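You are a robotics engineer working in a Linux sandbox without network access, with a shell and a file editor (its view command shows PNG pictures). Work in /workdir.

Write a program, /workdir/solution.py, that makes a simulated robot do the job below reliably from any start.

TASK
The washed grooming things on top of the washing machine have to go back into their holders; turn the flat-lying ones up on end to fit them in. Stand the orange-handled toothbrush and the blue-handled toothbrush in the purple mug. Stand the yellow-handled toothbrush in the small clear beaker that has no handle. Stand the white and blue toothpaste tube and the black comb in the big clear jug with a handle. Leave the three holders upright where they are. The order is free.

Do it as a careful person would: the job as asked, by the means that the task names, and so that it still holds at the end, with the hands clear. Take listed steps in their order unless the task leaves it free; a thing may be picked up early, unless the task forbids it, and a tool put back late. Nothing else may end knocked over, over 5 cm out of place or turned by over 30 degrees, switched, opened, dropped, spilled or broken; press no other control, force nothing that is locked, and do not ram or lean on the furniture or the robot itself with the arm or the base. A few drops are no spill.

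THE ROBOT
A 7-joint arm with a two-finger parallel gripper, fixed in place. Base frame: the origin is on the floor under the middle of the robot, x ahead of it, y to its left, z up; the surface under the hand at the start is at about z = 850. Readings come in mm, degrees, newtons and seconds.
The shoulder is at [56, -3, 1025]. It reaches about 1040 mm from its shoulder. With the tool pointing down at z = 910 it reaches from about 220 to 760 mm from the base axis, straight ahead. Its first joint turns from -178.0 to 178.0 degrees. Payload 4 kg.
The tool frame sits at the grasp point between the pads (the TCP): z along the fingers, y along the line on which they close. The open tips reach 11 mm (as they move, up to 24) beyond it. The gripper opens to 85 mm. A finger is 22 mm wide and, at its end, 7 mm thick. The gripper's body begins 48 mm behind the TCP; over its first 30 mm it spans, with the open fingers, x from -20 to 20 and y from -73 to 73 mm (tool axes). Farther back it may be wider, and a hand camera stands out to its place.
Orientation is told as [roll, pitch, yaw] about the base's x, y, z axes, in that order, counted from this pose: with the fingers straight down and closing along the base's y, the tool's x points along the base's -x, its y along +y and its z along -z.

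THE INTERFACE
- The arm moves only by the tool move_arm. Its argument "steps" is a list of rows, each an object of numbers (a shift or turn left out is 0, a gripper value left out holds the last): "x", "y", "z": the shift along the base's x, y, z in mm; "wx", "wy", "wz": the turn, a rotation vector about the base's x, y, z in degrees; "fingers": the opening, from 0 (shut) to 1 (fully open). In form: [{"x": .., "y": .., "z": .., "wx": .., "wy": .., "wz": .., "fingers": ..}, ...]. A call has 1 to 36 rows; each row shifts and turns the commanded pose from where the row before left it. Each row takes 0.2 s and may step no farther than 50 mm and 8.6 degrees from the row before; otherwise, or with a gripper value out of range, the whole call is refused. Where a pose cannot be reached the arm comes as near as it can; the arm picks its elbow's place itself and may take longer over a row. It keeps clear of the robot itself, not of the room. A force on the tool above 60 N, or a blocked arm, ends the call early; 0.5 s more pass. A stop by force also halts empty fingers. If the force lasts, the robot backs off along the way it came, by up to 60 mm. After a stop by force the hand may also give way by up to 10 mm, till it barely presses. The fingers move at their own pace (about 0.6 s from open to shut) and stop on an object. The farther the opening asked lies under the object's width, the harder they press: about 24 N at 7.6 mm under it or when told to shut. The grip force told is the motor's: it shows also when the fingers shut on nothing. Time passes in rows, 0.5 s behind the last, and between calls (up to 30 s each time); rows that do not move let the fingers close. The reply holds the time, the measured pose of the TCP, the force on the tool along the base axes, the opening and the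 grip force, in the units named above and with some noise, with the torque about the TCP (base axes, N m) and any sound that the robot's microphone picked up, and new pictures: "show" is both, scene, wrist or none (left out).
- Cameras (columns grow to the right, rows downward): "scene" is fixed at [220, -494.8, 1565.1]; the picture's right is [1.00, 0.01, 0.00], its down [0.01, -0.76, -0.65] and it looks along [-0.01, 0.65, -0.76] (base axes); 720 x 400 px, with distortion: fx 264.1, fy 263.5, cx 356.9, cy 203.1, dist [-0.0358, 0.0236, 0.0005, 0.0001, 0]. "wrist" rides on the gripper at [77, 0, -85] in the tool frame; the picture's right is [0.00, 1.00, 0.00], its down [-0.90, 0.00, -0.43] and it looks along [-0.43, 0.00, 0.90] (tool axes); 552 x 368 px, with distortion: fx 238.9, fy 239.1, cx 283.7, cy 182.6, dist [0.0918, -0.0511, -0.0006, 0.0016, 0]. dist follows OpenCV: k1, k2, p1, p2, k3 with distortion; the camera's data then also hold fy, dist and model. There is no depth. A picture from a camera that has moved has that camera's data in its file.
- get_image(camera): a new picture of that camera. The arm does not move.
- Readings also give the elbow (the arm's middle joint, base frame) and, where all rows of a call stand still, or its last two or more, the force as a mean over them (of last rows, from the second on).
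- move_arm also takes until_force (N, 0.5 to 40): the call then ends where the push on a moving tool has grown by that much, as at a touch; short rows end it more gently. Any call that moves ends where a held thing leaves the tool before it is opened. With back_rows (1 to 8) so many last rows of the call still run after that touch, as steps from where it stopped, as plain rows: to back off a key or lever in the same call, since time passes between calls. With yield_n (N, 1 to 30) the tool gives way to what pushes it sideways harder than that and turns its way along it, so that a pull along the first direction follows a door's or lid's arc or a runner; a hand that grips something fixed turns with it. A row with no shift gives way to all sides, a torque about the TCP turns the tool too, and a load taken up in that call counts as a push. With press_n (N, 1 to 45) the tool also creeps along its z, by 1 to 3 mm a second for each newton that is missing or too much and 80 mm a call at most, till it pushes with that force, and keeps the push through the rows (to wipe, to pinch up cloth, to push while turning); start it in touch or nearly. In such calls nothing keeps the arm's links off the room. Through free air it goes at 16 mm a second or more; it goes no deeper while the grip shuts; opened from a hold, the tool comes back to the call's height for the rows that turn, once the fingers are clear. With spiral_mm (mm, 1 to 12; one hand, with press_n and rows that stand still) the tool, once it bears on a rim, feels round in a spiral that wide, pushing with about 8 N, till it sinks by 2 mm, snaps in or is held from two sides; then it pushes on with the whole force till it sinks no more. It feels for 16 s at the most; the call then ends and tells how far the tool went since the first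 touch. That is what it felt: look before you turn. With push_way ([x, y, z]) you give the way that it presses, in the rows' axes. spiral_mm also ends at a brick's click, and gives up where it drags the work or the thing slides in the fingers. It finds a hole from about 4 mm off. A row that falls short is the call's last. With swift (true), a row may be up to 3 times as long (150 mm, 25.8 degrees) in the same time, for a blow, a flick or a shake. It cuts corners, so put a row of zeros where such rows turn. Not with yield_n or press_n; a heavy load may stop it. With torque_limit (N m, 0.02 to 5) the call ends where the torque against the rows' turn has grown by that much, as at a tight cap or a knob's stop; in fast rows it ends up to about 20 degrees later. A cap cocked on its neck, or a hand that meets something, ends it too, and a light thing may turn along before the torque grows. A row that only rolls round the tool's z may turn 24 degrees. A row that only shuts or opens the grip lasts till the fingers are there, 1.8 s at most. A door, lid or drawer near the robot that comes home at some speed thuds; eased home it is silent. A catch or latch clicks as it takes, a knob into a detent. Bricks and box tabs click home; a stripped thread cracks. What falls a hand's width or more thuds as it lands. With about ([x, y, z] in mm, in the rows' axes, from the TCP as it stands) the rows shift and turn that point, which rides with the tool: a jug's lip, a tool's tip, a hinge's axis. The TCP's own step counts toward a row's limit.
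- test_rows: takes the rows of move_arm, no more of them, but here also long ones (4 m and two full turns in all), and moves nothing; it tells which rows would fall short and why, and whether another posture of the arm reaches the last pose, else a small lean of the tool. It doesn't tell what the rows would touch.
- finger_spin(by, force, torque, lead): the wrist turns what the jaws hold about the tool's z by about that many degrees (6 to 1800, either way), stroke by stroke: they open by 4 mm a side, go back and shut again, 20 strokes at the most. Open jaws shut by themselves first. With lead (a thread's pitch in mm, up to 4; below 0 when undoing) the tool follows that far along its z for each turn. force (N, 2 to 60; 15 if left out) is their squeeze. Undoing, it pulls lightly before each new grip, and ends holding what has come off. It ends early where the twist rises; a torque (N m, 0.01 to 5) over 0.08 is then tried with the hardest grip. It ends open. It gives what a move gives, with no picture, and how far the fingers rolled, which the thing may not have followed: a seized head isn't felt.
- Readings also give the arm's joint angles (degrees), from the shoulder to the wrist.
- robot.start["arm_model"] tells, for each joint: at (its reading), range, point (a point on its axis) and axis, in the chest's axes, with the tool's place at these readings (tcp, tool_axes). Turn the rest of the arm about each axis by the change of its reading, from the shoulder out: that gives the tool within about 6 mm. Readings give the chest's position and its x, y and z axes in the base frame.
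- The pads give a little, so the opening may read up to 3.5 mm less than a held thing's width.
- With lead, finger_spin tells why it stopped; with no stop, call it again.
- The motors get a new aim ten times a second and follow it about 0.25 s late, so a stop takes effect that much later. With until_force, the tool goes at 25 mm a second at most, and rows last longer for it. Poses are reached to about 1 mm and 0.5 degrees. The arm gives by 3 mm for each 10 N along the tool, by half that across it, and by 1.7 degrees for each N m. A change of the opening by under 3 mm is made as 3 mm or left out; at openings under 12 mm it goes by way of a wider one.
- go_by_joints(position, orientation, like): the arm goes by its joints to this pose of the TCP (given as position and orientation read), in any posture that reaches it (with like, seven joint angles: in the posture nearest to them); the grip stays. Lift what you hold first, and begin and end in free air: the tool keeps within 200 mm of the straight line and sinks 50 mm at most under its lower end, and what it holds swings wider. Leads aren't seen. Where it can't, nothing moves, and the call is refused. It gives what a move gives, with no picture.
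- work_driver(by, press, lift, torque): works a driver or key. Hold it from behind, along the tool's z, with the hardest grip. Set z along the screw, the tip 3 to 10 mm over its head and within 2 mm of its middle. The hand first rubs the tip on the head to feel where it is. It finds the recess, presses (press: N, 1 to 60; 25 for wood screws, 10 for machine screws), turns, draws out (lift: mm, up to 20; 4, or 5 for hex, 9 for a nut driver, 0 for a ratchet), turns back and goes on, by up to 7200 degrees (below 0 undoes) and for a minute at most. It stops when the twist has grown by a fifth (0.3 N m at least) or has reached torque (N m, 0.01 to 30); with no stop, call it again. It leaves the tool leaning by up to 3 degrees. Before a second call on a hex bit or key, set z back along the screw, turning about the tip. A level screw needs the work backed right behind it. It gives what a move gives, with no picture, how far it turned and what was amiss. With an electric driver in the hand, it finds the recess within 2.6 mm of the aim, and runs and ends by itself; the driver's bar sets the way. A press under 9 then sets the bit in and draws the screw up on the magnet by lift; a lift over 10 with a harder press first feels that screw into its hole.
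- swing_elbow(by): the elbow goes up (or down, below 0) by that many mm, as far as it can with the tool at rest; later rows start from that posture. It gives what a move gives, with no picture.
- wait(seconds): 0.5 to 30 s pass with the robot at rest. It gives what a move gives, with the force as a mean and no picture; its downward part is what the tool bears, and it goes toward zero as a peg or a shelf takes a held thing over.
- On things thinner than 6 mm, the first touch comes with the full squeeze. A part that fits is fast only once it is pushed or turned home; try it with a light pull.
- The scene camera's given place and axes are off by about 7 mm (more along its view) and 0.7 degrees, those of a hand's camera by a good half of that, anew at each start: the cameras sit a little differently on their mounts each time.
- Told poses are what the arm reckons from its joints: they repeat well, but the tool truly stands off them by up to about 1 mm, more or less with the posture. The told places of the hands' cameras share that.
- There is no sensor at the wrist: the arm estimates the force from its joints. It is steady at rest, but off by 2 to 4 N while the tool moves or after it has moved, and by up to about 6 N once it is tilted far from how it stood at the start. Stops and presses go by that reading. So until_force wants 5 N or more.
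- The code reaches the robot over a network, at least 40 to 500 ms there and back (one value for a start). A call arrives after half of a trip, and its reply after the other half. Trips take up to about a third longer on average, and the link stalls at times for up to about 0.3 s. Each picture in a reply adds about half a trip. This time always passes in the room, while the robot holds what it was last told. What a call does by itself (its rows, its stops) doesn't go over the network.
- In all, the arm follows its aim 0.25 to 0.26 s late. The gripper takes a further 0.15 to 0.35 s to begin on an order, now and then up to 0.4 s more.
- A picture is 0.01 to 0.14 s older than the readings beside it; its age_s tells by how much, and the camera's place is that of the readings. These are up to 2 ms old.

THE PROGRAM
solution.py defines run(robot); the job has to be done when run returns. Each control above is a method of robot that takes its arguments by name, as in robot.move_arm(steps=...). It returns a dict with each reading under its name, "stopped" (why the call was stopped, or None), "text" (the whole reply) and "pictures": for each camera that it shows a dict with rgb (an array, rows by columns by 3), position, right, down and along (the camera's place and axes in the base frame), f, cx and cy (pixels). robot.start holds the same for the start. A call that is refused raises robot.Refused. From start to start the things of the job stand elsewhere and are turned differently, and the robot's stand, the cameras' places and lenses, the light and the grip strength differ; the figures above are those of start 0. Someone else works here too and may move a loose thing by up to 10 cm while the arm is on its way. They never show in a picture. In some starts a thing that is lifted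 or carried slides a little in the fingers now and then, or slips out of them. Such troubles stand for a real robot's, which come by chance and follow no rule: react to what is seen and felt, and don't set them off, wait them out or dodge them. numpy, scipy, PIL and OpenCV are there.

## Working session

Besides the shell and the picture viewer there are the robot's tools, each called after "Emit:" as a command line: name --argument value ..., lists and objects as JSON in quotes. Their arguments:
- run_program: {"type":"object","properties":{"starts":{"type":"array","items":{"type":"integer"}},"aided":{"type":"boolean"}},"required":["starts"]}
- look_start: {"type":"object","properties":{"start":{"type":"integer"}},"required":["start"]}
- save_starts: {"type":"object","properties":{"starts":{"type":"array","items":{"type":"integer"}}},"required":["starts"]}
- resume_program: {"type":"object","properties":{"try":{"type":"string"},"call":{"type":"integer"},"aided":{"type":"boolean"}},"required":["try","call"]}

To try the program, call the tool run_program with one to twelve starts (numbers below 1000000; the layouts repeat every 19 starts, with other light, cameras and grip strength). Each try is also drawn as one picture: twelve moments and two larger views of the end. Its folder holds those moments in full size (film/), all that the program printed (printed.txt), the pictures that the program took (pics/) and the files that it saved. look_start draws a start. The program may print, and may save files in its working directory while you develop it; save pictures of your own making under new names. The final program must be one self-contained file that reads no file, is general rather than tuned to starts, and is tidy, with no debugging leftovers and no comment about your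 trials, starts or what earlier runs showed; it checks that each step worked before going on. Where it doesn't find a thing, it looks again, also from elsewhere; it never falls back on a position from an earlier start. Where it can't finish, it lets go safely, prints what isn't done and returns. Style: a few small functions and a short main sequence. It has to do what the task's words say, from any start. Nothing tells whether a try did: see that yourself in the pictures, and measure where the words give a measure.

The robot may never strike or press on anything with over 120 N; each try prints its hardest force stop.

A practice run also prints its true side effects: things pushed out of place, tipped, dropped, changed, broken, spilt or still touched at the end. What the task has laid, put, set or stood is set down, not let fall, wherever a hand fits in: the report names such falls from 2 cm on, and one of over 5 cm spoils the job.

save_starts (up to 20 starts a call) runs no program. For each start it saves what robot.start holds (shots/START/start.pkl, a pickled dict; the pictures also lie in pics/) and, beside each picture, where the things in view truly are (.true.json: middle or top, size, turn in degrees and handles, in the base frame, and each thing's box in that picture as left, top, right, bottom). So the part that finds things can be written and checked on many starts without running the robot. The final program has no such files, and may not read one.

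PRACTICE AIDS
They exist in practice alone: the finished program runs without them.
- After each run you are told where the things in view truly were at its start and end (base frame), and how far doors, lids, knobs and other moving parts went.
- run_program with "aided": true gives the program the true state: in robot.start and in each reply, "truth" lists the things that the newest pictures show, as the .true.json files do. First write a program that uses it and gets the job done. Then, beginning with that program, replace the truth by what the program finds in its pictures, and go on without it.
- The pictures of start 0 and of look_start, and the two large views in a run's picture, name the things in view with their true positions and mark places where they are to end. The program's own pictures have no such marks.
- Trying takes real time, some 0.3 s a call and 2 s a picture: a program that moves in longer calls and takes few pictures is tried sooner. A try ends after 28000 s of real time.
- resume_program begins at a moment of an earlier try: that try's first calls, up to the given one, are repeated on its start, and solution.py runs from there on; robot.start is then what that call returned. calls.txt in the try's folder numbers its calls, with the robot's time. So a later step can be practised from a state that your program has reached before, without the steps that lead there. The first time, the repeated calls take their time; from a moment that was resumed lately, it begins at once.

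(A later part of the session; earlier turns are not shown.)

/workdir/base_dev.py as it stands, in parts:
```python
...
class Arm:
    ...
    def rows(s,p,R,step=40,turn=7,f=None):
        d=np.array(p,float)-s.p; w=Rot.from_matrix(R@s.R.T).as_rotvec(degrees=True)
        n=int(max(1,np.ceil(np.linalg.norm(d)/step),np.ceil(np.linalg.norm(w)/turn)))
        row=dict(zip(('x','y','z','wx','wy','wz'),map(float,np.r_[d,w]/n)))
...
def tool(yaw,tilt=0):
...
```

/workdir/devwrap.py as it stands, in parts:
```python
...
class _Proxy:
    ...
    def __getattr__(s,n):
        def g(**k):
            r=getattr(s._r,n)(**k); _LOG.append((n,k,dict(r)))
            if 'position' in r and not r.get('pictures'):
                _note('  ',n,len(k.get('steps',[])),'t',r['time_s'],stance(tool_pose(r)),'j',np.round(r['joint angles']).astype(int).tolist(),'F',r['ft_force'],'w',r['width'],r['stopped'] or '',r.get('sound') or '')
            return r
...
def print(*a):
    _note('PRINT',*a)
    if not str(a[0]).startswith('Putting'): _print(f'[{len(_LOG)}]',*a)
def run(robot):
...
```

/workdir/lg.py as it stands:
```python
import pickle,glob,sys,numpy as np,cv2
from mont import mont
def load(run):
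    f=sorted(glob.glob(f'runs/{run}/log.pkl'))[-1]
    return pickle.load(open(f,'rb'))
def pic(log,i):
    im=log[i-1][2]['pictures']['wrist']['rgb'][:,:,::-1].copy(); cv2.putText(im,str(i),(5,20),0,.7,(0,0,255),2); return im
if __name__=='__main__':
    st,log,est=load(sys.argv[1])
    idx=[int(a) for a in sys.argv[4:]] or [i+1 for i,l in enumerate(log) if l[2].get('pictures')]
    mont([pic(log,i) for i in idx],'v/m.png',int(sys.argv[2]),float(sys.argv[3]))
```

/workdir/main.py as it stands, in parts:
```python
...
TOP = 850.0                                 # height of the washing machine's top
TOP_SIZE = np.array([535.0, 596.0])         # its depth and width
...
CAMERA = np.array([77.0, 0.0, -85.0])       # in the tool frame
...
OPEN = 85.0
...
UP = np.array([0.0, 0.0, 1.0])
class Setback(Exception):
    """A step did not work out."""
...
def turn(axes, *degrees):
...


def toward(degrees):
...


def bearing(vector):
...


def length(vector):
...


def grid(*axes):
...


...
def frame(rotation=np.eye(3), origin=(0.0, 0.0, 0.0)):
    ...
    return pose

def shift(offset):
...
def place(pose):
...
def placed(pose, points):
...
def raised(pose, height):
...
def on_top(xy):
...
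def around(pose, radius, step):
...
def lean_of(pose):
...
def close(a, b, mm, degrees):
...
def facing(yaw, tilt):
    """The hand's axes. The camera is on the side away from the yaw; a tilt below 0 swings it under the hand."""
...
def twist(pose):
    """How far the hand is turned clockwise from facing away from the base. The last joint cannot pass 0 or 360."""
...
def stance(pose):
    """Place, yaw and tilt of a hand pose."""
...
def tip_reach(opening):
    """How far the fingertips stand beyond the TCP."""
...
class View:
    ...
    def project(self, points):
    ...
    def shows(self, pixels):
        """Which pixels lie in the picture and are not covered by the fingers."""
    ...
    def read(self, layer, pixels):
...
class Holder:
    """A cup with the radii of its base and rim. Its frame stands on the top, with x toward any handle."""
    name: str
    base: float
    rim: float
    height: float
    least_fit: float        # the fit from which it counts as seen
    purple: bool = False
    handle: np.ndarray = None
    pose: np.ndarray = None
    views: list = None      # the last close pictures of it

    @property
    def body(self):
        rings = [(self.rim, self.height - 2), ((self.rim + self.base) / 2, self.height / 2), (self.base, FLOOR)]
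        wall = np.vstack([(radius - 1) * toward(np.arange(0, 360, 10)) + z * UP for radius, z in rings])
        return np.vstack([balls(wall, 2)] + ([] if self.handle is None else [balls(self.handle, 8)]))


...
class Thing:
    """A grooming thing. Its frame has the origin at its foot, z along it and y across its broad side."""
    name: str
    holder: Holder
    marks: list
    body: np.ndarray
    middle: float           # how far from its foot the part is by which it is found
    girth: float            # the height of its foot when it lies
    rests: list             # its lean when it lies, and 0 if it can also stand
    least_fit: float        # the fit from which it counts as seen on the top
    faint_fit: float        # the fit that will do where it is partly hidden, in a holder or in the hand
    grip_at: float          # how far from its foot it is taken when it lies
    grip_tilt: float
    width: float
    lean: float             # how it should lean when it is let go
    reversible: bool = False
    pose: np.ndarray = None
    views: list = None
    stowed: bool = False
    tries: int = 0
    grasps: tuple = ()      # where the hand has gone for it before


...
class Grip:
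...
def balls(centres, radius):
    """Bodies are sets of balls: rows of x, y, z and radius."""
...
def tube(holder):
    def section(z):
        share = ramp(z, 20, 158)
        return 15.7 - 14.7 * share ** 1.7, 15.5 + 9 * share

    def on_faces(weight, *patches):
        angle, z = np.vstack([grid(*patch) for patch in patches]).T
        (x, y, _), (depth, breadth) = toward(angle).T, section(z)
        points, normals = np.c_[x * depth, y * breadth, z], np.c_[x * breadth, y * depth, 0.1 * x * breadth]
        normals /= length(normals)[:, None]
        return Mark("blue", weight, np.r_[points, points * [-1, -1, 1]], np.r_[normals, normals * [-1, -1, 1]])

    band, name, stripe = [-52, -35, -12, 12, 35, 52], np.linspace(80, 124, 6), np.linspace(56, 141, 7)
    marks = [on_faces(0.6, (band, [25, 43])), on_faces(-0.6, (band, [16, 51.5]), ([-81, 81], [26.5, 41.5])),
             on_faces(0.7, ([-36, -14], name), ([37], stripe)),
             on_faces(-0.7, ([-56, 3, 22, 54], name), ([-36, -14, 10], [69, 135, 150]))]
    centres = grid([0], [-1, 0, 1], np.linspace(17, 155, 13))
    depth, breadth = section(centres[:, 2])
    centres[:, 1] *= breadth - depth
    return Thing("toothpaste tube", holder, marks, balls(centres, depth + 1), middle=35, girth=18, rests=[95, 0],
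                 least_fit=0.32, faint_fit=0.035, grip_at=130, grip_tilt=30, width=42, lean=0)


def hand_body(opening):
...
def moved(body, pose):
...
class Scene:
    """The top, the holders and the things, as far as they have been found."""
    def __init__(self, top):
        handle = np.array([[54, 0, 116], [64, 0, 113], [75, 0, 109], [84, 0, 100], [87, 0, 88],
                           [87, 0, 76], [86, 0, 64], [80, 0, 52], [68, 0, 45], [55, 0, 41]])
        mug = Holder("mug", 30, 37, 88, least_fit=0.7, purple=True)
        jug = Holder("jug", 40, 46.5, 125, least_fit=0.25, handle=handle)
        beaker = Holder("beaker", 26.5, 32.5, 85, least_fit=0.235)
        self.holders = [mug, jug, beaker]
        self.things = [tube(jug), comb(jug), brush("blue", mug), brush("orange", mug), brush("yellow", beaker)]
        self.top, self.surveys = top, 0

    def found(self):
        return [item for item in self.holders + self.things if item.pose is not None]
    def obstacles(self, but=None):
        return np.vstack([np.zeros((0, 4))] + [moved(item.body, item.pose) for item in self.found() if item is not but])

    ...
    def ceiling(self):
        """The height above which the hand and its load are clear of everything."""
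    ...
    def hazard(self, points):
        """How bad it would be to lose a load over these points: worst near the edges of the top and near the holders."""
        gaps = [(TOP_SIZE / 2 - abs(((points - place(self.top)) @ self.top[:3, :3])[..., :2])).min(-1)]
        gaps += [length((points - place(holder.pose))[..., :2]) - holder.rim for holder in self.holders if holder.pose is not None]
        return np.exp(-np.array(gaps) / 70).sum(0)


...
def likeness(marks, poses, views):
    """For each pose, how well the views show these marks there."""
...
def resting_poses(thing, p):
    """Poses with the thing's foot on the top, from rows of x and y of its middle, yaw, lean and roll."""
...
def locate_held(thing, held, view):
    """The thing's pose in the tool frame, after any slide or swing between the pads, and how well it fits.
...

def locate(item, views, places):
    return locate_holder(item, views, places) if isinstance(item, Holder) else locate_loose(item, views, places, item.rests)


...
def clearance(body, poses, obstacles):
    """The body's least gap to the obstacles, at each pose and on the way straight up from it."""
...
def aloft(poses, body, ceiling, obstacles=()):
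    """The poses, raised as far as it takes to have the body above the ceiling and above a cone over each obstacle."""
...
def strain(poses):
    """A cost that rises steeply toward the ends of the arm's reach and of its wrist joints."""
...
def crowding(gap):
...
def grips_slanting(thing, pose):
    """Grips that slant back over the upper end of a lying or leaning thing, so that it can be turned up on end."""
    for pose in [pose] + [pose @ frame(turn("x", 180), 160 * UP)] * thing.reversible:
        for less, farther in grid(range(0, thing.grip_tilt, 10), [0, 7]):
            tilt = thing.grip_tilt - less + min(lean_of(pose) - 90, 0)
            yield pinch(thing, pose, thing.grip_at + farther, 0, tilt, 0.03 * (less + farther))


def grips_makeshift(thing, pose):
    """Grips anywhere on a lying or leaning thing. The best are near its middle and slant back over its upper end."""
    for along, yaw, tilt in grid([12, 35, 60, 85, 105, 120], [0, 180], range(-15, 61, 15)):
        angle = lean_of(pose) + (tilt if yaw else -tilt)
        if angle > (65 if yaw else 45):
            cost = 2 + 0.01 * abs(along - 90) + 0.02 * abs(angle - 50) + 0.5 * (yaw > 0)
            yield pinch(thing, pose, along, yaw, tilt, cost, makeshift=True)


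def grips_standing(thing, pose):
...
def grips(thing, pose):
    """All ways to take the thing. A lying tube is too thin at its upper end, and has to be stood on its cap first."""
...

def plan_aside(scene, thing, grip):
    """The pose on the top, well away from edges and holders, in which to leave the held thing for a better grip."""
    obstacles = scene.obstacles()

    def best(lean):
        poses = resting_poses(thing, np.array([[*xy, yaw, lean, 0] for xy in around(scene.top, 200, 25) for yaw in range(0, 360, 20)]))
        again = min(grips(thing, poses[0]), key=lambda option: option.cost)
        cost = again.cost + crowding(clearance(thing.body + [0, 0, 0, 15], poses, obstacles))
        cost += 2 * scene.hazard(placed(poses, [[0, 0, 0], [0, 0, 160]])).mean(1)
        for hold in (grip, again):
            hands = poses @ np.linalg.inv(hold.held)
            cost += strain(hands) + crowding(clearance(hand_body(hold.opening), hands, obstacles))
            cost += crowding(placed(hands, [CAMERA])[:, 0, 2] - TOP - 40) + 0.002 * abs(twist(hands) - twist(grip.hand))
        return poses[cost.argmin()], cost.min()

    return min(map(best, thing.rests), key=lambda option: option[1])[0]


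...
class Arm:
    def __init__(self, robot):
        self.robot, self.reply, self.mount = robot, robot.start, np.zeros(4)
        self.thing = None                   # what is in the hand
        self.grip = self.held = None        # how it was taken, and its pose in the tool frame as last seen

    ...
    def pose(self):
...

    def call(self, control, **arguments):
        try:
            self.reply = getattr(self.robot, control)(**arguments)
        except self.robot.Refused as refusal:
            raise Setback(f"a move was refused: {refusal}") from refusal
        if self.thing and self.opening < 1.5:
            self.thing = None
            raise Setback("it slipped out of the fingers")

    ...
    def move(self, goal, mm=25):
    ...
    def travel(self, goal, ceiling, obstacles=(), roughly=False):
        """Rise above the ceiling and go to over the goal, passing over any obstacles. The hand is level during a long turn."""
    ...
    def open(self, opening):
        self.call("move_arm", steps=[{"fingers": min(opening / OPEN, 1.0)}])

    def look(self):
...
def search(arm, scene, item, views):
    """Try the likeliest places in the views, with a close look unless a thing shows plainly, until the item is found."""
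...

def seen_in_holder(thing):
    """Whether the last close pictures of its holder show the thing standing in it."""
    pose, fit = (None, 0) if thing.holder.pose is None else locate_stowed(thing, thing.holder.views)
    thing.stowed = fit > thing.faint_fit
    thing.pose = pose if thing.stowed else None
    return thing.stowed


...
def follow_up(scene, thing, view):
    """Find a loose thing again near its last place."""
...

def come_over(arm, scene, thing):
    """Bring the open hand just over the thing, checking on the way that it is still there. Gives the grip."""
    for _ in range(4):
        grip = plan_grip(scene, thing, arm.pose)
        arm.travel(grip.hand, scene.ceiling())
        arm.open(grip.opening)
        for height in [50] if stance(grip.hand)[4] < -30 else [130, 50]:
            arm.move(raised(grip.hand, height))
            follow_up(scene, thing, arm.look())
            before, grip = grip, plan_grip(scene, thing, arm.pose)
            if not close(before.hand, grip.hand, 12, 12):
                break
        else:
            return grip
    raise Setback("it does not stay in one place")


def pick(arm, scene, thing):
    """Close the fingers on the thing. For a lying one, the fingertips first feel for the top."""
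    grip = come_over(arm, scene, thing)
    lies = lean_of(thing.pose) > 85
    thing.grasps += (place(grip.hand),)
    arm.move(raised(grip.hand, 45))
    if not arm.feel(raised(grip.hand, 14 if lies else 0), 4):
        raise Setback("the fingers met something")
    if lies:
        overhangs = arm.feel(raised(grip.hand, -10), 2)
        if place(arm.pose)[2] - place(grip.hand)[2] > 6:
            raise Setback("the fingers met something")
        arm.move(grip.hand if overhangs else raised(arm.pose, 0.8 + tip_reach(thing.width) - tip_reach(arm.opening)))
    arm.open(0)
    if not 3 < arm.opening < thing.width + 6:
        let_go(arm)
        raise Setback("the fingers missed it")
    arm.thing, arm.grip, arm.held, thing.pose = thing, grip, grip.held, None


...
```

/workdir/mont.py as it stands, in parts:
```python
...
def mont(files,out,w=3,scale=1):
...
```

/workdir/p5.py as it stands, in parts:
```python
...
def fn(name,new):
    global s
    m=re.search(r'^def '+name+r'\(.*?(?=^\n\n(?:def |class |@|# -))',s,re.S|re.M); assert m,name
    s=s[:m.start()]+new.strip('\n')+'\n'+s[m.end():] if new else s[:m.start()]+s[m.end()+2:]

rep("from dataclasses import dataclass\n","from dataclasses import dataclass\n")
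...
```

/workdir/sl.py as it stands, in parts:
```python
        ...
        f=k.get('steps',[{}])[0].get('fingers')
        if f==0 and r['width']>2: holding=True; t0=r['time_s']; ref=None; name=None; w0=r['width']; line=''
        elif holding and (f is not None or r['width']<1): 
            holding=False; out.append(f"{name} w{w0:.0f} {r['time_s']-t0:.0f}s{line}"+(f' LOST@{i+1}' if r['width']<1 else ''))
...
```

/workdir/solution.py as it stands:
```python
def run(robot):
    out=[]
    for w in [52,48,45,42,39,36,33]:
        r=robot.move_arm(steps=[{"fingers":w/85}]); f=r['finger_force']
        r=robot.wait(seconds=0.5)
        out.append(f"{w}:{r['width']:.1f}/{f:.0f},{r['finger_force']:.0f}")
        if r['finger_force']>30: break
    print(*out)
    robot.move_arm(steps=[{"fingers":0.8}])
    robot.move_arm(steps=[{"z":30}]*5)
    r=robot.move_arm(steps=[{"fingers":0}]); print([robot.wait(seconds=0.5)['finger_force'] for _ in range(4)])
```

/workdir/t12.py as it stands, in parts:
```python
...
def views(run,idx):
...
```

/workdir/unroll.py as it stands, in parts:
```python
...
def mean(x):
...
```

```bash
cd /workdir && cat > t19.py <<'E'
from t12 import *
import sys
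from mont import mont
def draw(v,th,pose,im,col):
    for m in th.marks:
        if m.weight>0:
            pts=placed(pose,m.points)
            if m.normals is not None: pts=pts[(((v.eye-pts)@pose[:3,:3])*m.normals).sum(-1)>0]
            for p in v.project(pts): cv2.circle(im,tuple((p*2).round().astype(int).tolist()),2,col,-1)
if __name__=='__main__':
  ims=[]
  for arg in sys.argv[1:]:
    run,i=arg.split(':'); i=int(i)
    v,log,est=views(run,[i]); v=v[0]; th=Scene(np.eye(4)).things[0]
    g=[r for j,n,w,r in est if n=='plan_grip' and j<=i][-1]; h,fit=locate_held(th,g[1],v)
    im=cv2.resize(v.camera['rgb'][:,:,::-1],None,fx=2,fy=2); draw(v,th,v.tool@g[1],im,(0,200,0)); draw(v,th,v.tool@h,im,(0,0,255))
    print(arg,'planned',round(float(likeness(th.marks,v.tool@g[1],[v])),2),'est',place(h),round(fit,2))
    ims.append(im[200:,300:850])
  mont(ims,'v/m.png',2,1.0)
E
python3 t19.py 023_start24:48 023_start24:91
```

```text
023_start24:48 planned 0.24 est [105.7   0.9 112.8] 0.49
023_start24:91 planned 0.35 est [114.7   0.2  83.3] 0.48
```

View /workdir/v/m.png

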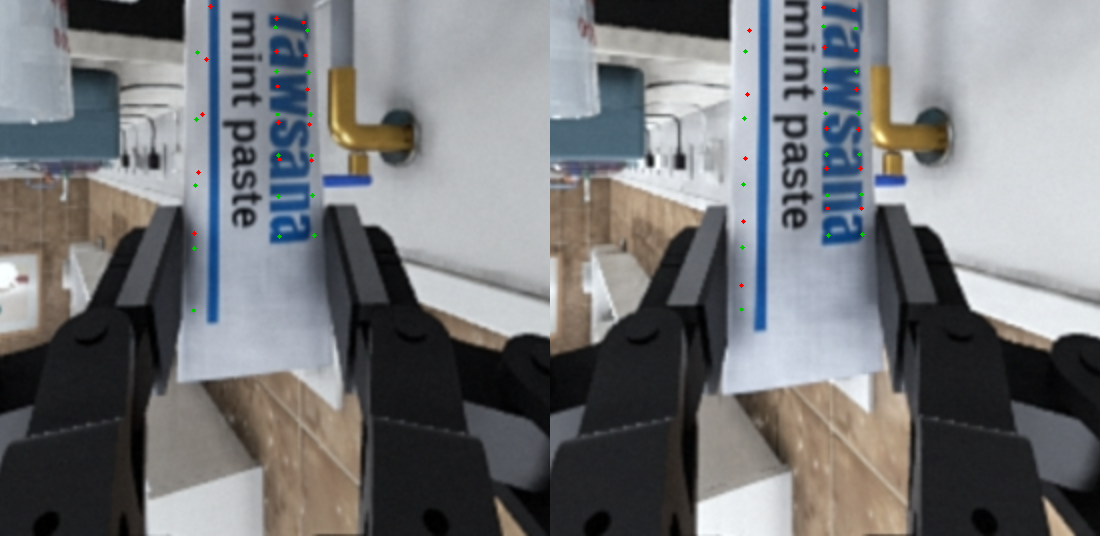

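```bash
cd /workdir && cat > rs.py <<'E'
"""rebuild the scene of a run at a call"""
from main import *
import lg,sys
np.set_printoptions(suppress=True,precision=1,linewidth=200)
def scene_at(run,i):
    st,log,est=lg.load(run); sc=Scene([r[0] for j,n,w,r in est if n=='locate_top'][-1]); I={x.name:x for x in sc.holders+sc.things}
    for j,n,w,r in est:
        if j>i: break
        if n=='locate_holder' and r[1]>I[w[0]].least_fit: I[w[0]].pose=r[0]
        if n=='locate_handle': I[w[0]].pose=r
        if n=='locate_loose' and r[1]>I[w[0]].least_fit: I[w[0]].pose=r[0]
    return sc
def table(sc,th,n=8):
    ob=sc.obstacles(but=th); low,tall=ob[ob[:,2]<=TOP+30],ob[ob[:,2]>TOP+30]; rows=[]
    for g in grips(th,th.pose):
        lifted=aloft(g.hand,moved(th.body,g.held),sc.ceiling()); a,b=(float(clearance(hand_body(g.opening),g.hand,p)) for p in (low,tall))
        rows.append((g.cost+strain(g.hand)+strain(lifted)+crowding(min(a,b)),g.cost,strain(g.hand),strain(lifted),a,b,*stance(g.hand)[3:],twist(g.hand),(np.linalg.inv(g.held))[2,3]))
    print('total cost strain lifted low tall yaw tilt twist along'); print(np.array(sorted(rows))[:n])
def plot(sc,f='v/m.png'):
    im=np.full((640,640,3),255,np.uint8); inv=np.linalg.inv(sc.top)
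    px=lambda p:(int(320-p[1]),int(320-p[0]))
    cv2.rectangle(im,px(TOP_SIZE/2),px(-TOP_SIZE/2),(0,0,0))
    for it in sc.found():
        for b in moved(it.body,inv@it.pose): cv2.circle(im,px(b),int(b[3]),(200,0,0) if isinstance(it,Holder) else (0,0,200))
    return im
if __name__=='__main__':
    sc=scene_at('023_start28',277); th=sc.things[0]; th.pose=resting_poses(th,np.array([[*(np.array([376.3,294.1])+35*toward(100.)[:2]),100,95,0]]))[0]; table(sc,th); a=plot(sc)
    sc=scene_at('023_start26',79); th=sc.things[0]; table(sc,th); b=plot(sc)
    cv2.imwrite('v/m.png',np.hstack([a,b]))
E
python3 rs.py
```

```text
total cost strain lifted low tall yaw tilt twist along
[[   2.7    2.6   -0.3   -0.2   12.    12.  -260.    15.   305.7   77.5]
 [   2.8    2.6   -0.2   -0.1   12.    12.  -260.    30.   304.    59.1]
 [   2.8    2.8   -0.3   -0.2   12.    12.  -260.    15.   307.4   97.3]
 [   2.8    2.3   -0.3    0.2   12.    12.  -260.    30.   306.3   83.9]
 [   2.9    2.9   -0.3   -0.2   12.    12.  -260.    15.   308.7  112.2]
 [   2.9    2.8   -0.2   -0.2   12.    12.  -260.    30.   301.6   34.3]
 [   2.9    2.9   -0.2   -0.2   12.    12.  -260.    15.   303.4   52.7]
 [   3.     2.9   -0.3   -0.3   12.    12.  -260.    -0.   306.1   82.5]]
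total cost strain lifted low tall yaw tilt twist along
[[   5.7    2.6   -0.2   -0.    12.    -0.6 -265.2   15.   296.    77.5]
 [   5.9    3.4   -0.1   -0.1   12.     0.7  -85.2   -0.   116.4   82.5]
 [   7.6    2.9   -0.2   -0.2    6.9   -3.7 -265.2   15.   294.    52.7]
 [   8.     3.8   -0.1   -0.1   12.    -2.7  -85.2   15.   118.4  107. ]
 [  10.     3.1   -0.1    0.1   12.    -5.8  -85.2  -15.   116.    77.5]
 [  10.7    3.5   -0.1   -0.1   12.    -6.3  -85.2   -0.   118.   102.3]
 [  13.5    3.    -0.2   -0.2   12.    -9.  -265.2   -0.   298.   102.3]
 [  13.8    4.    -0.1   -0.1   12.    -8.5  -85.2   15.   119.5  121.9]]
```

View /workdir/v/m.png

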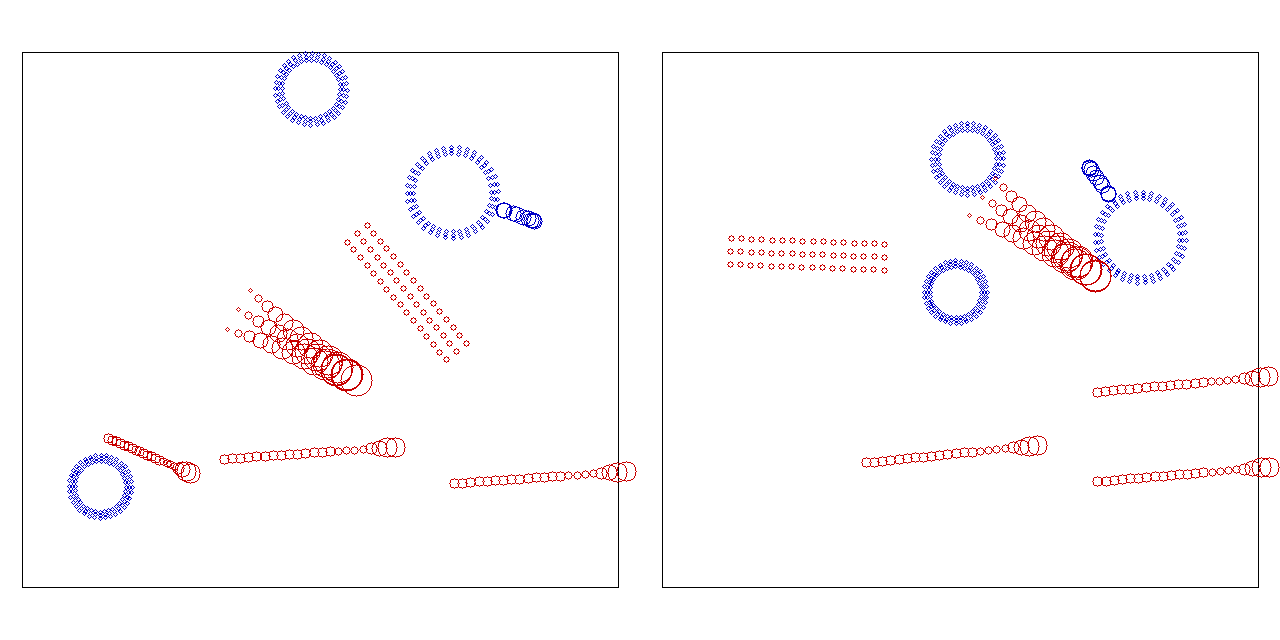

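```bash
cd /workdir && cp main.py main_v5.py && cat > ed.py <<'E'
import re
class Ed:
    def __init__(s,f): s.t=open(f).read()
    def rep(s,a,b,n=1):
        assert s.t.count(a)==n,(s.t.count(a),a)
        s.t=s.t.replace(a,b)
    def fn(s,name,new):
        m=re.search(r'^def '+name+r'\(.*?(?=^\n\n(?:def |class |@|# -))',s.t,re.S|re.M); assert m,name
        s.t=s.t[:m.start()]+new.strip('\n')+'\n'+s.t[m.end():] if new else s.t[:m.start()]+s.t[m.end()+2:]
    def save(s,f='main.py'): open(f,'w').write(s.t)
E
cat > p6.py <<'E'
from ed import Ed
e=Ed('main_v5.py'); rep,fn=e.rep,e.fn
rep("    reversible: bool = False\n","    reversible: bool = False\n    soft: bool = False\n")
rep("width=42, lean=0)","width=42, lean=0, soft=True)")
rep("        self.top, self.surveys = top, 0\n","        self.top, self.surveys = top, 0\n        self.clutter = np.zeros((0, 4))     # a body for whatever else stands on the top\n")
rep("np.vstack([np.zeros((0, 4))] + [moved(","np.vstack([self.clutter] + [moved(")
rep('''        return np.exp(-np.array(gaps) / 70).sum(0)
''','''        gaps += [length(points[..., None, :2] - self.clutter[:, :2]).min(-1, initial=500)]
        return np.exp(-np.array(gaps) / 70).sum(0)
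''')
rep("worst near the edges of the top and near the holders.","worst near the top's edges and what stands on it.")
rep('''def locate(item, views, places):''','''def locate_clutter(scene, views):
    """A body for the places that are dark in every view although no holder or thing is known to be there."""
    places = on_top(around(scene.top, 400, 10)) + 20 * UP
    places = places[(abs(placed(np.linalg.inv(scene.top), places)[:, :2]) < TOP_SIZE / 2 - 30).all(1)]
    pixels = [view.project(places) for view in views]
    light = np.array([np.where(view.shows(at), view.read("light", at), -1) for view, at in zip(views, pixels)])
    places = places[(light.max(0) < 0.05) & ((light >= 0).sum(0) > 1)]
    for item in scene.found():
        places = places[length(places[:, None, :2] - moved(item.body, item.pose)[:, :2]).min(1) > 45]
    return balls(places + 5 * UP, 15)


def locate(item, views, places):''')
rep('''            seen_in_holder(thing)


def still_there''','''            seen_in_holder(thing)
    scene.clutter = locate_clutter(scene, views)


def still_there''')
fn('pinch','''
def pinch(thing, pose, along, yaw, tilt, play, cost, makeshift=False):
    """The grip across a lying or leaning thing, with the fingertips reaching just under it or down to the top."""
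    pose = frame(turn("ZY", bearing(pose[:3, 2]), lean_of(pose)), place(pose))
    spot = np.maximum(placed(pose, [16, 0, along])[0], [-np.inf, -np.inf, TOP + 1])
    hand = frame(facing(bearing(pose[:3, 2]) + yaw, tilt), spot) @ shift([11 * np.sign(tilt), 0, -tip_reach(thing.width)])
    return Grip(hand, np.linalg.inv(hand) @ pose, thing.width + play, cost, makeshift)
''')
rep("thing.grip_at + farther, 0, tilt, 0.03","thing.grip_at + farther, 0, tilt, 22, 0.03")
fn('grips_makeshift','''
def grips_makeshift(thing, pose):
    """Grips anywhere on a lying or leaning thing. The best are near its middle and slant back over its upper end."""
    for along, yaw, tilt, play in grid([12, 35, 60, 75, 90, 105], [0, 180], range(-15, 61, 15), [10, 22]):
        angle = lean_of(pose) + (tilt if yaw else -tilt)
        if angle > (65 if yaw else 45):
            cost = 2 + 0.01 * abs(along - 80) + 0.01 * angle + (yaw > 0 or angle > 70 or along < angle + 10) + (play < 20)
            yield pinch(thing, pose, along, yaw, tilt, play, cost, makeshift=True)
''')
fn('plan_grip','''
def trouble(scene, thing, hands, opening):
    """A cost for bringing the open hand down to these poses at the thing. It is huge where it would hit anything tall."""
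    obstacles, body = scene.obstacles(but=thing), hand_body(opening)
    tall = obstacles[:, 2] > TOP + 30
    low_gap, tall_gap = clearance(body, hands, obstacles[~tall]), clearance(body, hands, obstacles[tall])
    cost = strain(hands) + strain(raised(hands, scene.ceiling() - TOP))
    return cost + crowding(np.minimum(low_gap, tall_gap)) + 100 * (tall_gap < 1)


def plan_grip(scene, thing, near):
    """The least troublesome grip. One near the given hand pose is favoured, and one that has not been tried yet."""
    def cost(grip):
        repeats = sum(np.exp(-length(place(grip.hand) - spot) / 15) for spot in thing.grasps)
        likeness = 0.3 * close(grip.hand, near, 200, 6) + 0.5 * close(grip.hand, near, 8, 6)
        return grip.cost + trouble(scene, thing, grip.hand, grip.opening) + repeats - likeness

    best = min(grips(thing, thing.pose), key=cost)
    if cost(best) > 30:
        raise Setback("there is no room for the hand at it")
    return best
''')
e.t=e.t.replace("        likeness = 0.3 * close","        nearness = 0.3 * close").replace("+ repeats - likeness","+ repeats - nearness")
fn('plan_aside','''
def plan_aside(scene, thing, grip):
    """The pose on the top, well away from edges and holders, in which to leave the held thing for a better grip."""
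    def best(lean):
        spots = [[*xy, yaw, lean, 0] for xy in around(scene.top, 225, 25) for yaw in range(0, 360, 20)]
        poses = resting_poses(thing, np.array(spots))
        again = min(grips(thing, poses[0]), key=lambda option: option.cost)
        hands, next_hands = poses @ np.linalg.inv(grip.held), poses @ np.linalg.inv(again.held)
        cost = again.cost + trouble(scene, thing, hands, grip.opening) + 2 * trouble(scene, thing, next_hands, again.opening)
        cost += crowding(clearance(thing.body + [0, 0, 0, 10], poses, scene.obstacles()))
        cost += crowding(placed(hands, [CAMERA])[:, 0, 2] - TOP - 35) + 0.002 * abs(twist(hands) - twist(grip.hand))
        cost += 2 * scene.hazard(placed(poses, [[0, 0, 0], [0, 0, 160]])).mean(1)
        return poses[cost.argmin()], cost.min()

    return min(map(best, thing.rests), key=lambda option: option[1])[0]
''')
rep('''        self.thing = None                   # what is in the hand
''','''        self.asked = OPEN                   # the opening that the fingers drive to
        self.thing = None                   # what is in the hand
''')
rep('''    def call(self, control''','''    @property
    def holds(self):
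        return self.opening > self.asked + 1.3

    def call(self, control''')
rep("if self.thing and self.opening < 1.5:","if self.thing and not self.holds:")
rep('''        self.call("move_arm", steps=[{"fingers": min(opening / OPEN, 1.0)}])
''','''        self.asked = min(opening, OPEN)
        self.call("move_arm", steps=[{"fingers": self.asked / OPEN}])

    def close_on(self, thing):
        """Shut the fingers. On a soft thing they close in steps, only till they hold it firmly or can press no harder."""
        for opening in range(thing.width + 3, 0, -3) if thing.soft else [0]:
            self.open(opening)
            if self.reply["finger_force"] > 18 or self.opening > opening + 7:
                return
''')
rep('''    arm.open(0)
    if not 3 < arm.opening < thing.width + 6:''','''    arm.close_on(thing)
    if not arm.holds or not 3 < arm.opening < thing.width + 6:''')
fn('come_over','''
def come_over(arm, scene, thing):
    """Bring the open hand just over the thing, checking on the way that it is still there. Gives the grip."""
    grip = plan_grip(scene, thing, arm.pose)
    for _ in range(4):
        arm.travel(grip.hand, scene.ceiling())
        arm.open(grip.opening)
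        for height in [50] if stance(grip.hand)[4] < -30 else [130, 50]:
            arm.move(raised(grip.hand, height))
            follow_up(scene, thing, arm.look())
            before, grip = grip, plan_grip(scene, thing, grip.hand)
            if not close(before.hand, grip.hand, 12, 12) or before.opening != grip.opening:
                break
        else:
            return grip
    raise Setback("it does not stay in one place")
''')
e.save()
E
python3 p6.py && cat > t20.py <<'E'
from rs import *
from t12 import views
import glob,time
for run in sys.argv[1:]:
    st,log,est=lg.load(run); i=[j for j,n,w,r in est if n=='plan_grip'][0]; sc=scene_at(run,i)
    pics=[j+1 for j,l in enumerate(log) if l[2].get('pictures')]; k=[j for j,n,w,r in est if n=='locate_top'][-1]
    v=views(run,[p for p in pics if p>k][:6])[0]; t=time.time(); c=locate_clutter(sc,v)
    q=placed(np.linalg.inv(sc.top),c[:,:3])[:,:2]; w=length(q-[160,134])<40
    print(run,'wax',w.sum(),q[w].mean(0) if w.any() else '','other',(~w).sum(),q[~w][:4].round().tolist(),round(time.time()-t,2))
E
python3 t20.py 023_start{17,24,26,27,28,29} 022_start{13,16,20} 015_start{18,19,21,22,23} 014_start{9,10,11,12,14,15}
```

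```text
023_start17 wax 21 [166.1 129.6] other 0 [] 0.01
023_start24 wax 22 [153.1 133.3] other 0 [] 0.01
023_start26 wax 22 [163.7 128.1] other 0 [] 0.01
023_start27 wax 23 [152.9 129.2] other 0 [] 0.01
023_start28 wax 18 [164.7 123.3] other 0 [] 0.0
023_start29 wax 17 [158.6 137.6] other 0 [] 0.0
022_start13 wax 21 [160.2 124.4] other 0 [] 0.01
022_start16 wax 19 [157.8 134. ] other 0 [] 0.0
022_start20 wax 23 [154.7 127.5] other 1 [[237.0, 50.0]] 0.0
015_start18 wax 19 [173.5 135.5] other 0 [] 0.01
015_start19 wax 22 [152.1 127.9] other 0 [] 0.0
015_start21 wax 23 [159.7 136.7] other 0 [] 0.0
015_start22 wax 15 [162.2 122.8] other 0 [] 0.01
015_start23 wax 16 [166.1 121.4] other 0 [] 0.01
014_start9 wax 19 [158.8 132.2] other 0 [] 0.0
014_start10 wax 21 [159.9 127.4] other 0 [] 0.0
014_start11 wax 20 [168.3 132.8] other 0 [] 0.0
014_start12 wax 19 [155.1 129.5] other 0 [] 0.0
014_start14 wax 23 [154.5 130.1] other 0 [] 0.01
014_start15 wax 20 [154.8 132.4] other 0 [] 0.0
```

```bash
cd /workdir && cat >> p6.py <<'E'
rep("        places = places[length(places[:, None, :2] - moved(item.body, item.pose)[:, :2]).min(1) > 45]\n",
"""        x, y, z, radius = moved(item.body, item.pose).T
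        places = places[(np.hypot(places[:, :1] - x, places[:, 1:2] - y) > radius + 12 + (z - TOP) / 3).all(1)]
""")
e.save()
E
python3 p6.py && python3 t20.py 023_start{17,24,26,27,28,29} 022_start{13,16,20} 015_start{18,19,21,22,23} 014_start{9,10,11,12,14,15} | awk '{print $3,$0}' | grep -v "other 0"; cat > dev_only.py <<'E'


_init = Scene.__init__
def _only_tube(self, top):
    _init(self, top)
    for t in self.things[1:]: t.tries = 99
Scene.__init__ = _only_tube
E
python3 - <<'E'
s=open('/workdir/devwrap.py').read()
s=s.replace("if not str(a[0]).startswith('Putting'):","if not str(a[0]).startswith('Putting') and not ('_only_tube' in globals() and a[0].startswith('Not') and 'tube' not in a[0]):")
s=s.replace("'w',r['width'],","'w',r['width'],'f',r['finger_force'],")
open('/workdir/devwrap.py','w').write(s)
s=open('/workdir/sl.py').read()
s=s.replace("if f==0 and r['width']>2: holding=True;","if f is not None and r['width']>85*f+1.5 and (f==0 or log[i+1][1].get('steps',[{}])[0].get('fingers') is None): holding=True; ask=85*f;").replace("r['width']<1","r['width']<ask+1.3")
open('/workdir/sl.py','w').write(s)
E
cat main.py dev_only.py devwrap.py > solution.py && python3 -c "import solution" && timeout 500 python3 t17.py 24 | tail -8
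```

```text
21 023_start17 wax 21 [166.1 129.6] other 1 [[234.0, 3.0]] 0.01
24 022_start20 wax 24 [154.7 126.6] other 1 [[237.0, 50.0]] 0.0
23 014_start14 wax 23 [154.5 130.1] other 1 [[221.0, -17.0]] 0.0
8 grip [-113.   45.] 2.55 -> [-4, -160] S gap 43
18 grip [-24.  30.] 2.7 -> [-64, 119] S gap 43
12 grip [-244.   45.] 2.55 -> [97, 115] S gap 43
13 grip [-94.  30.] 4.3 -> [-83, 135] S gap 43
11 grip [-73.  45.] 2.55 -> [-50, 173] S gap 40
  none 18 [245, 252] [206, 97] gap 43 R [873. 815.]
  none 2 [221, -174] [224, -333] gap 3 R [799. 856.]
Counter({'S': 17, 'LS': 5, 'X': 2}) 129.51202416419983
```

Emit:
run_program --starts '[28,23,24,4,6,11]' --aided true

```text
start 28: the program ran to its end; ended at 272 s after 95 calls; force stops 0; side effects: none; picture: runs/026_start28/film.png
truly, at the start (base frame, mm): toothbrush middle [418.0, 106.0, 856.0], turned 68.0 degrees; purple tooth mug middle [565.0, 538.0, 894.0], turned 43.0 degrees; toothbrush middle [487.0, 164.0, 856.0], turned 68.0 degrees; mint paste tube middle [286.0, 490.0, 929.0], turned -162.0 degrees; measuring jug middle [586.0, 344.0, 913.0], turned 112.0 degrees; comb middle [422.0, 379.0, 852.0], turned -151.0 degrees; toothbrush middle [286.0, 295.0, 856.0], turned 68.0 degrees; rinsing beaker middle [132.0, 438.0, 893.0], turned 2.0 degrees; washing machine soap drawer middle [128.0, 405.0, 747.0], slid to 0.0 (shut 0.0, open 160.0)
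truly, at the end (base frame, mm): toothbrush middle [418.0, 106.0, 856.0], turned 68.0 degrees; purple tooth mug middle [565.0, 538.0, 894.0], turned 43.0 degrees; toothbrush middle [487.0, 164.0, 856.0], turned 68.0 degrees; mint paste tube middle [583.0, 371.0, 933.0], turned 160.0 degrees; measuring jug middle [586.0, 344.0, 913.0], turned 112.0 degrees; comb middle [422.0, 379.0, 852.0], turned -151.0 degrees; toothbrush middle [286.0, 295.0, 856.0], turned 68.0 degrees; rinsing beaker middle [132.0, 438.0, 893.0], turned 2.0 degrees; hair wax jar lid middle [438.0, 580.0, 883.0], turned -45.0 degrees
truly, parts that move: washing machine soap drawer slides from 0 (shut) to 160 (open) mm: 0 at the start, 0 to 0 on the way, 0 at the end; washer tap lever turns from 0 (shut) to 90 (open) degrees: 90 at the start, 90 to 90 on the way, 90 at the end; washing machine programme dial turns from 0 (shut) to 300 (open) degrees: 0 at the start, 0 to 0 on the way, 0 at the end; hand soap bottle pump slides from 0 (shut) to 13 (open) mm: -0 at the start, -0 to -0 on the way, -0 at the end; ultrasonic cleaner lid turns from 0 (shut) to 100 (open) degrees: -0 at the start, -0 to -0 on the way, -0 at the end

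start 23: the program ran to its end; ended at 265 s after 95 calls; force stops 0; side effects: none; picture: runs/026_start23/film.png
truly, at the start (base frame, mm): toothbrush middle [524.0, 71.0, 856.0], turned 68.0 degrees; purple tooth mug middle [488.0, 616.0, 894.0], turned 173.0 degrees; toothbrush middle [593.0, 129.0, 856.0], turned 68.0 degrees; mint paste tube middle [366.0, 533.0, 929.0], turned 160.0 degrees; measuring jug middle [663.0, 346.0, 913.0], turned -132.0 degrees; comb middle [456.0, 305.0, 852.0], turned 135.0 degrees; toothbrush middle [392.0, 260.0, 856.0], turned 68.0 degrees; rinsing beaker middle [218.0, 405.0, 893.0], turned 114.0 degrees; mouthwash bottle cap middle [672.0, -134.0, 1051.0], turned -45.0 degrees; mouthwash bottle middle [672.0, -134.0, 974.0], turned -45.0 degrees; washing machine programme dial middle [292.0, 166.0, 760.0], turned to 0.0 degrees (shut 0.0, open 300.0); cold cream jar lid middle [757.0, -63.0, 939.0], turned -35.0 degrees
truly, at the end (base frame, mm): toothbrush middle [524.0, 71.0, 856.0], turned 68.0 degrees; purple tooth mug middle [488.0, 616.0, 894.0], turned 173.0 degrees; toothbrush middle [593.0, 129.0, 856.0], turned 68.0 degrees; mint paste tube middle [649.0, 340.0, 933.0], turned 149.0 degrees; measuring jug middle [663.0, 346.0, 913.0], turned -132.0 degrees; comb middle [456.0, 305.0, 852.0], turned 135.0 degrees; toothbrush middle [392.0, 260.0, 856.0], turned 68.0 degrees; rinsing beaker middle [218.0, 405.0, 893.0], turned 114.0 degrees
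truly, parts that move: washing machine programme dial turns from 0 (shut) to 300 (open) degrees: 0 at the start, 0 to 0 on the way, 0 at the end; washing machine start button slides from 0 (shut) to 3 (open) mm: -0 at the start, -0 to -0 on the way, -0 at the end; washing machine power button slides from 0 (shut) to 3 (open) mm: -0 at the start, -0 to -0 on the way, -0 at the end; washing machine soap drawer slides from 0 (shut) to 160 (open) mm: 0 at the start, 0 to 0 on the way, 0 at the end; hand soap bottle pump slides from 0 (shut) to 13 (open) mm: -0 at the start, -0 to -0 on the way, -0 at the end; washer tap lever turns from 0 (shut) to 90 (open) degrees: 90 at the start, 90 to 90 on the way, 90 at the end

start 24: the program ran to its end; ended at 688 s after 269 calls; force stops 0; side effects: none; picture: runs/026_start24/film.png
truly, at the start (base frame, mm): toothbrush middle [454.0, 71.0, 856.0], turned 68.0 degrees; purple tooth mug middle [363.0, 339.0, 894.0], turned 144.0 degrees; toothbrush middle [523.0, 129.0, 856.0], turned 68.0 degrees; mint paste tube middle [553.0, 521.0, 929.0], turned 60.0 degrees; measuring jug middle [618.0, 349.0, 913.0], turned 148.0 degrees; comb middle [318.0, 495.0, 852.0], turned 121.0 degrees; toothbrush middle [321.0, 260.0, 856.0], turned 68.0 degrees; rinsing beaker middle [218.0, 463.0, 893.0], turned 52.0 degrees; mouthwash bottle cap middle [601.0, -134.0, 1051.0], turned -45.0 degrees; mouthwash bottle middle [601.0, -134.0, 974.0], turned -45.0 degrees; cold cream jar lid middle [686.0, -63.0, 939.0], turned -35.0 degrees; cold cream jar middle [686.0, -63.0, 916.0], turned -35.0 degrees
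truly, at the end (base frame, mm): toothbrush middle [454.0, 71.0, 856.0], turned 68.0 degrees; purple tooth mug middle [363.0, 339.0, 894.0], turned 144.0 degrees; toothbrush middle [523.0, 129.0, 856.0], turned 68.0 degrees; mint paste tube middle [606.0, 372.0, 933.0], turned 68.0 degrees; measuring jug middle [618.0, 349.0, 913.0], turned 148.0 degrees; comb middle [318.0, 495.0, 852.0], turned 121.0 degrees; toothbrush middle [321.0, 260.0, 856.0], turned 68.0 degrees; rinsing beaker middle [218.0, 463.0, 893.0], turned 52.0 degrees; hair wax jar lid middle [474.0, 545.0, 883.0], turned -45.0 degrees
truly, parts that move: washing machine programme dial turns from 0 (shut) to 300 (open) degrees: 0 at the start, 0 to 0 on the way, 0 at the end; washer tap lever turns from 0 (shut) to 90 (open) degrees: 90 at the start, 90 to 90 on the way, 90 at the end; washing machine soap drawer slides from 0 (shut) to 160 (open) mm: 0 at the start, 0 to 0 on the way, 0 at the end; hand soap bottle pump slides from 0 (shut) to 13 (open) mm: -0 at the start, -0 to -0 on the way, -0 at the end; ultrasonic cleaner lid turns from 0 (shut) to 100 (open) degrees: -0 at the start, -0 to -0 on the way, -0 at the end
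[49] Setback: the fingers missed it.
[88] Setback: it slid in the fingers.
[131] Setback: it slid in the fingers.
[173] Setback: it slid in the fingers.

start 4: the program ran to its end; ended at 218 s after 90 calls; force stops 0; side effects: none; picture: runs/026_start4/film.png
truly, at the start (base frame, mm): toothbrush middle [524.0, 71.0, 856.0], turned 67.0 degrees; purple tooth mug middle [489.0, 616.0, 894.0], turned 173.0 degrees; toothbrush middle [593.0, 128.0, 856.0], turned 67.0 degrees; mint paste tube middle [366.0, 533.0, 929.0], turned 160.0 degrees; measuring jug middle [664.0, 346.0, 913.0], turned -132.0 degrees; comb middle [456.0, 304.0, 852.0], turned 135.0 degrees; toothbrush middle [392.0, 260.0, 856.0], turned 67.0 degrees; rinsing beaker middle [218.0, 405.0, 893.0], turned 114.0 degrees
truly, at the end (base frame, mm): toothbrush middle [524.0, 71.0, 856.0], turned 67.0 degrees; purple tooth mug middle [489.0, 616.0, 894.0], turned 173.0 degrees; toothbrush middle [593.0, 128.0, 856.0], turned 67.0 degrees; mint paste tube middle [656.0, 334.0, 933.0], turned 148.0 degrees; measuring jug middle [664.0, 346.0, 913.0], turned -132.0 degrees; comb middle [456.0, 304.0, 852.0], turned 135.0 degrees; toothbrush middle [392.0, 260.0, 856.0], turned 67.0 degrees; rinsing beaker middle [218.0, 405.0, 893.0], turned 114.0 degrees
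truly, parts that move: washing machine soap drawer slides from 0 (shut) to 160 (open) mm: 0 at the start, 0 to 0 on the way, 0 at the end; washing machine programme dial turns from 0 (shut) to 300 (open) degrees: 0 at the start, 0 to 0 on the way, 0 at the end; hand soap bottle pump slides from 0 (shut) to 13 (open) mm: -0 at the start, -0 to -0 on the way, -0 at the end; washer tap lever turns from 0 (shut) to 90 (open) degrees: 90 at the start, 90 to 90 on the way, 90 at the end

start 6: the program ran to its end; ended at 251 s after 104 calls; force stops 0; side effects: none; picture: runs/026_start6/film.png
truly, at the start (base frame, mm): toothbrush middle [454.0, 71.0, 856.0], turned 67.0 degrees; purple tooth mug middle [560.0, 491.0, 894.0], turned -52.0 degrees; toothbrush middle [523.0, 128.0, 856.0], turned 67.0 degrees; mint paste tube middle [288.0, 533.0, 929.0], turned -61.0 degrees; measuring jug middle [744.0, 287.0, 913.0], turned -49.0 degrees; comb middle [396.0, 265.0, 852.0], turned 136.0 degrees; toothbrush middle [321.0, 260.0, 856.0], turned 67.0 degrees; rinsing beaker middle [339.0, 590.0, 893.0], turned 136.0 degrees; mouthwash bottle cap middle [601.0, -134.0, 1051.0], turned -45.0 degrees; mouthwash bottle middle [601.0, -134.0, 974.0], turned -45.0 degrees; cold cream jar lid middle [686.0, -64.0, 939.0], turned -35.0 degrees; cold cream jar middle [686.0, -64.0, 916.0], turned -35.0 degrees
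truly, at the end (base frame, mm): toothbrush middle [454.0, 71.0, 856.0], turned 67.0 degrees; purple tooth mug middle [560.0, 491.0, 894.0], turned -52.0 degrees; toothbrush middle [523.0, 128.0, 856.0], turned 67.0 degrees; mint paste tube middle [771.0, 267.0, 933.0], turned -107.0 degrees; measuring jug middle [744.0, 287.0, 913.0], turned -49.0 degrees; comb middle [396.0, 265.0, 852.0], turned 136.0 degrees; toothbrush middle [321.0, 260.0, 856.0], turned 67.0 degrees; rinsing beaker middle [339.0, 590.0, 893.0], turned 136.0 degrees; hair wax jar lid middle [474.0, 544.0, 883.0], turned -45.0 degrees
truly, parts that move: washer tap lever turns from 0 (shut) to 90 (open) degrees: 90 at the start, 90 to 90 on the way, 90 at the end; hand soap bottle pump slides from 0 (shut) to 13 (open) mm: -0 at the start, -0 to -0 on the way, -0 at the end; ultrasonic cleaner lid turns from 0 (shut) to 100 (open) degrees: -0 at the start, -0 to -0 on the way, -0 at the end; washing machine soap drawer slides from 0 (shut) to 160 (open) mm: 0 at the start, 0 to 0 on the way, 0 at the end

start 11: the program ran to its end; ended at 221 s after 90 calls; force stops 0; side effects: none; picture: runs/026_start11/film.png
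truly, at the start (base frame, mm): toothbrush middle [489.0, 106.0, 856.0], turned 68.0 degrees; purple tooth mug middle [453.0, 388.0, 894.0], turned -36.0 degrees; toothbrush middle [558.0, 164.0, 856.0], turned 68.0 degrees; mint paste tube middle [307.0, 580.0, 929.0], turned -152.0 degrees; measuring jug middle [695.0, 279.0, 913.0], turned 55.0 degrees; comb middle [233.0, 374.0, 852.0], turned -135.0 degrees; toothbrush middle [356.0, 295.0, 856.0], turned 68.0 degrees; rinsing beaker middle [439.0, 695.0, 893.0], turned 113.0 degrees; mouthwash bottle cap middle [636.0, -99.0, 1051.0], turned -45.0 degrees; mouthwash bottle middle [636.0, -99.0, 974.0], turned -45.0 degrees
truly, at the end (base frame, mm): toothbrush middle [489.0, 106.0, 856.0], turned 68.0 degrees; purple tooth mug middle [453.0, 388.0, 894.0], turned -36.0 degrees; toothbrush middle [558.0, 164.0, 856.0], turned 68.0 degrees; mint paste tube middle [716.0, 306.0, 933.0], turned 163.0 degrees; measuring jug middle [695.0, 279.0, 913.0], turned 55.0 degrees; comb middle [233.0, 374.0, 852.0], turned -135.0 degrees; toothbrush middle [356.0, 295.0, 856.0], turned 68.0 degrees; rinsing beaker middle [439.0, 695.0, 893.0], turned 113.0 degrees
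truly, parts that move: washing machine start button slides from 0 (shut) to 3 (open) mm: -0 at the start, -0 to -0 on the way, -0 at the end; washing machine soap drawer slides from 0 (shut) to 160 (open) mm: 0 at the start, 0 to 0 on the way, 0 at the end; washing machine programme dial turns from 0 (shut) to 300 (open) degrees: 0 at the start, 0 to 0 on the way, 0 at the end; washing machine power button slides from 0 (shut) to 3 (open) mm: -0 at the start, -0 to -0 on the way, -0 at the end; ultrasonic cleaner lid turns from 0 (shut) to 100 (open) degrees: -0 at the start, -0 to -0 on the way, -0 at the end; washer tap lever turns from 0 (shut) to 90 (open) degrees: 90 at the start, 90 to 90 on the way, 90 at the end; hand soap bottle pump slides from 0 (shut) to 13 (open) mm: -0 at the start, -0 to -0 on the way, -0 at the end; ultrasonic cleaner start button slides from 0 (shut) to 3 (open) mm: -0 at the start, -0 to -0 on the way, -0 at the end
```

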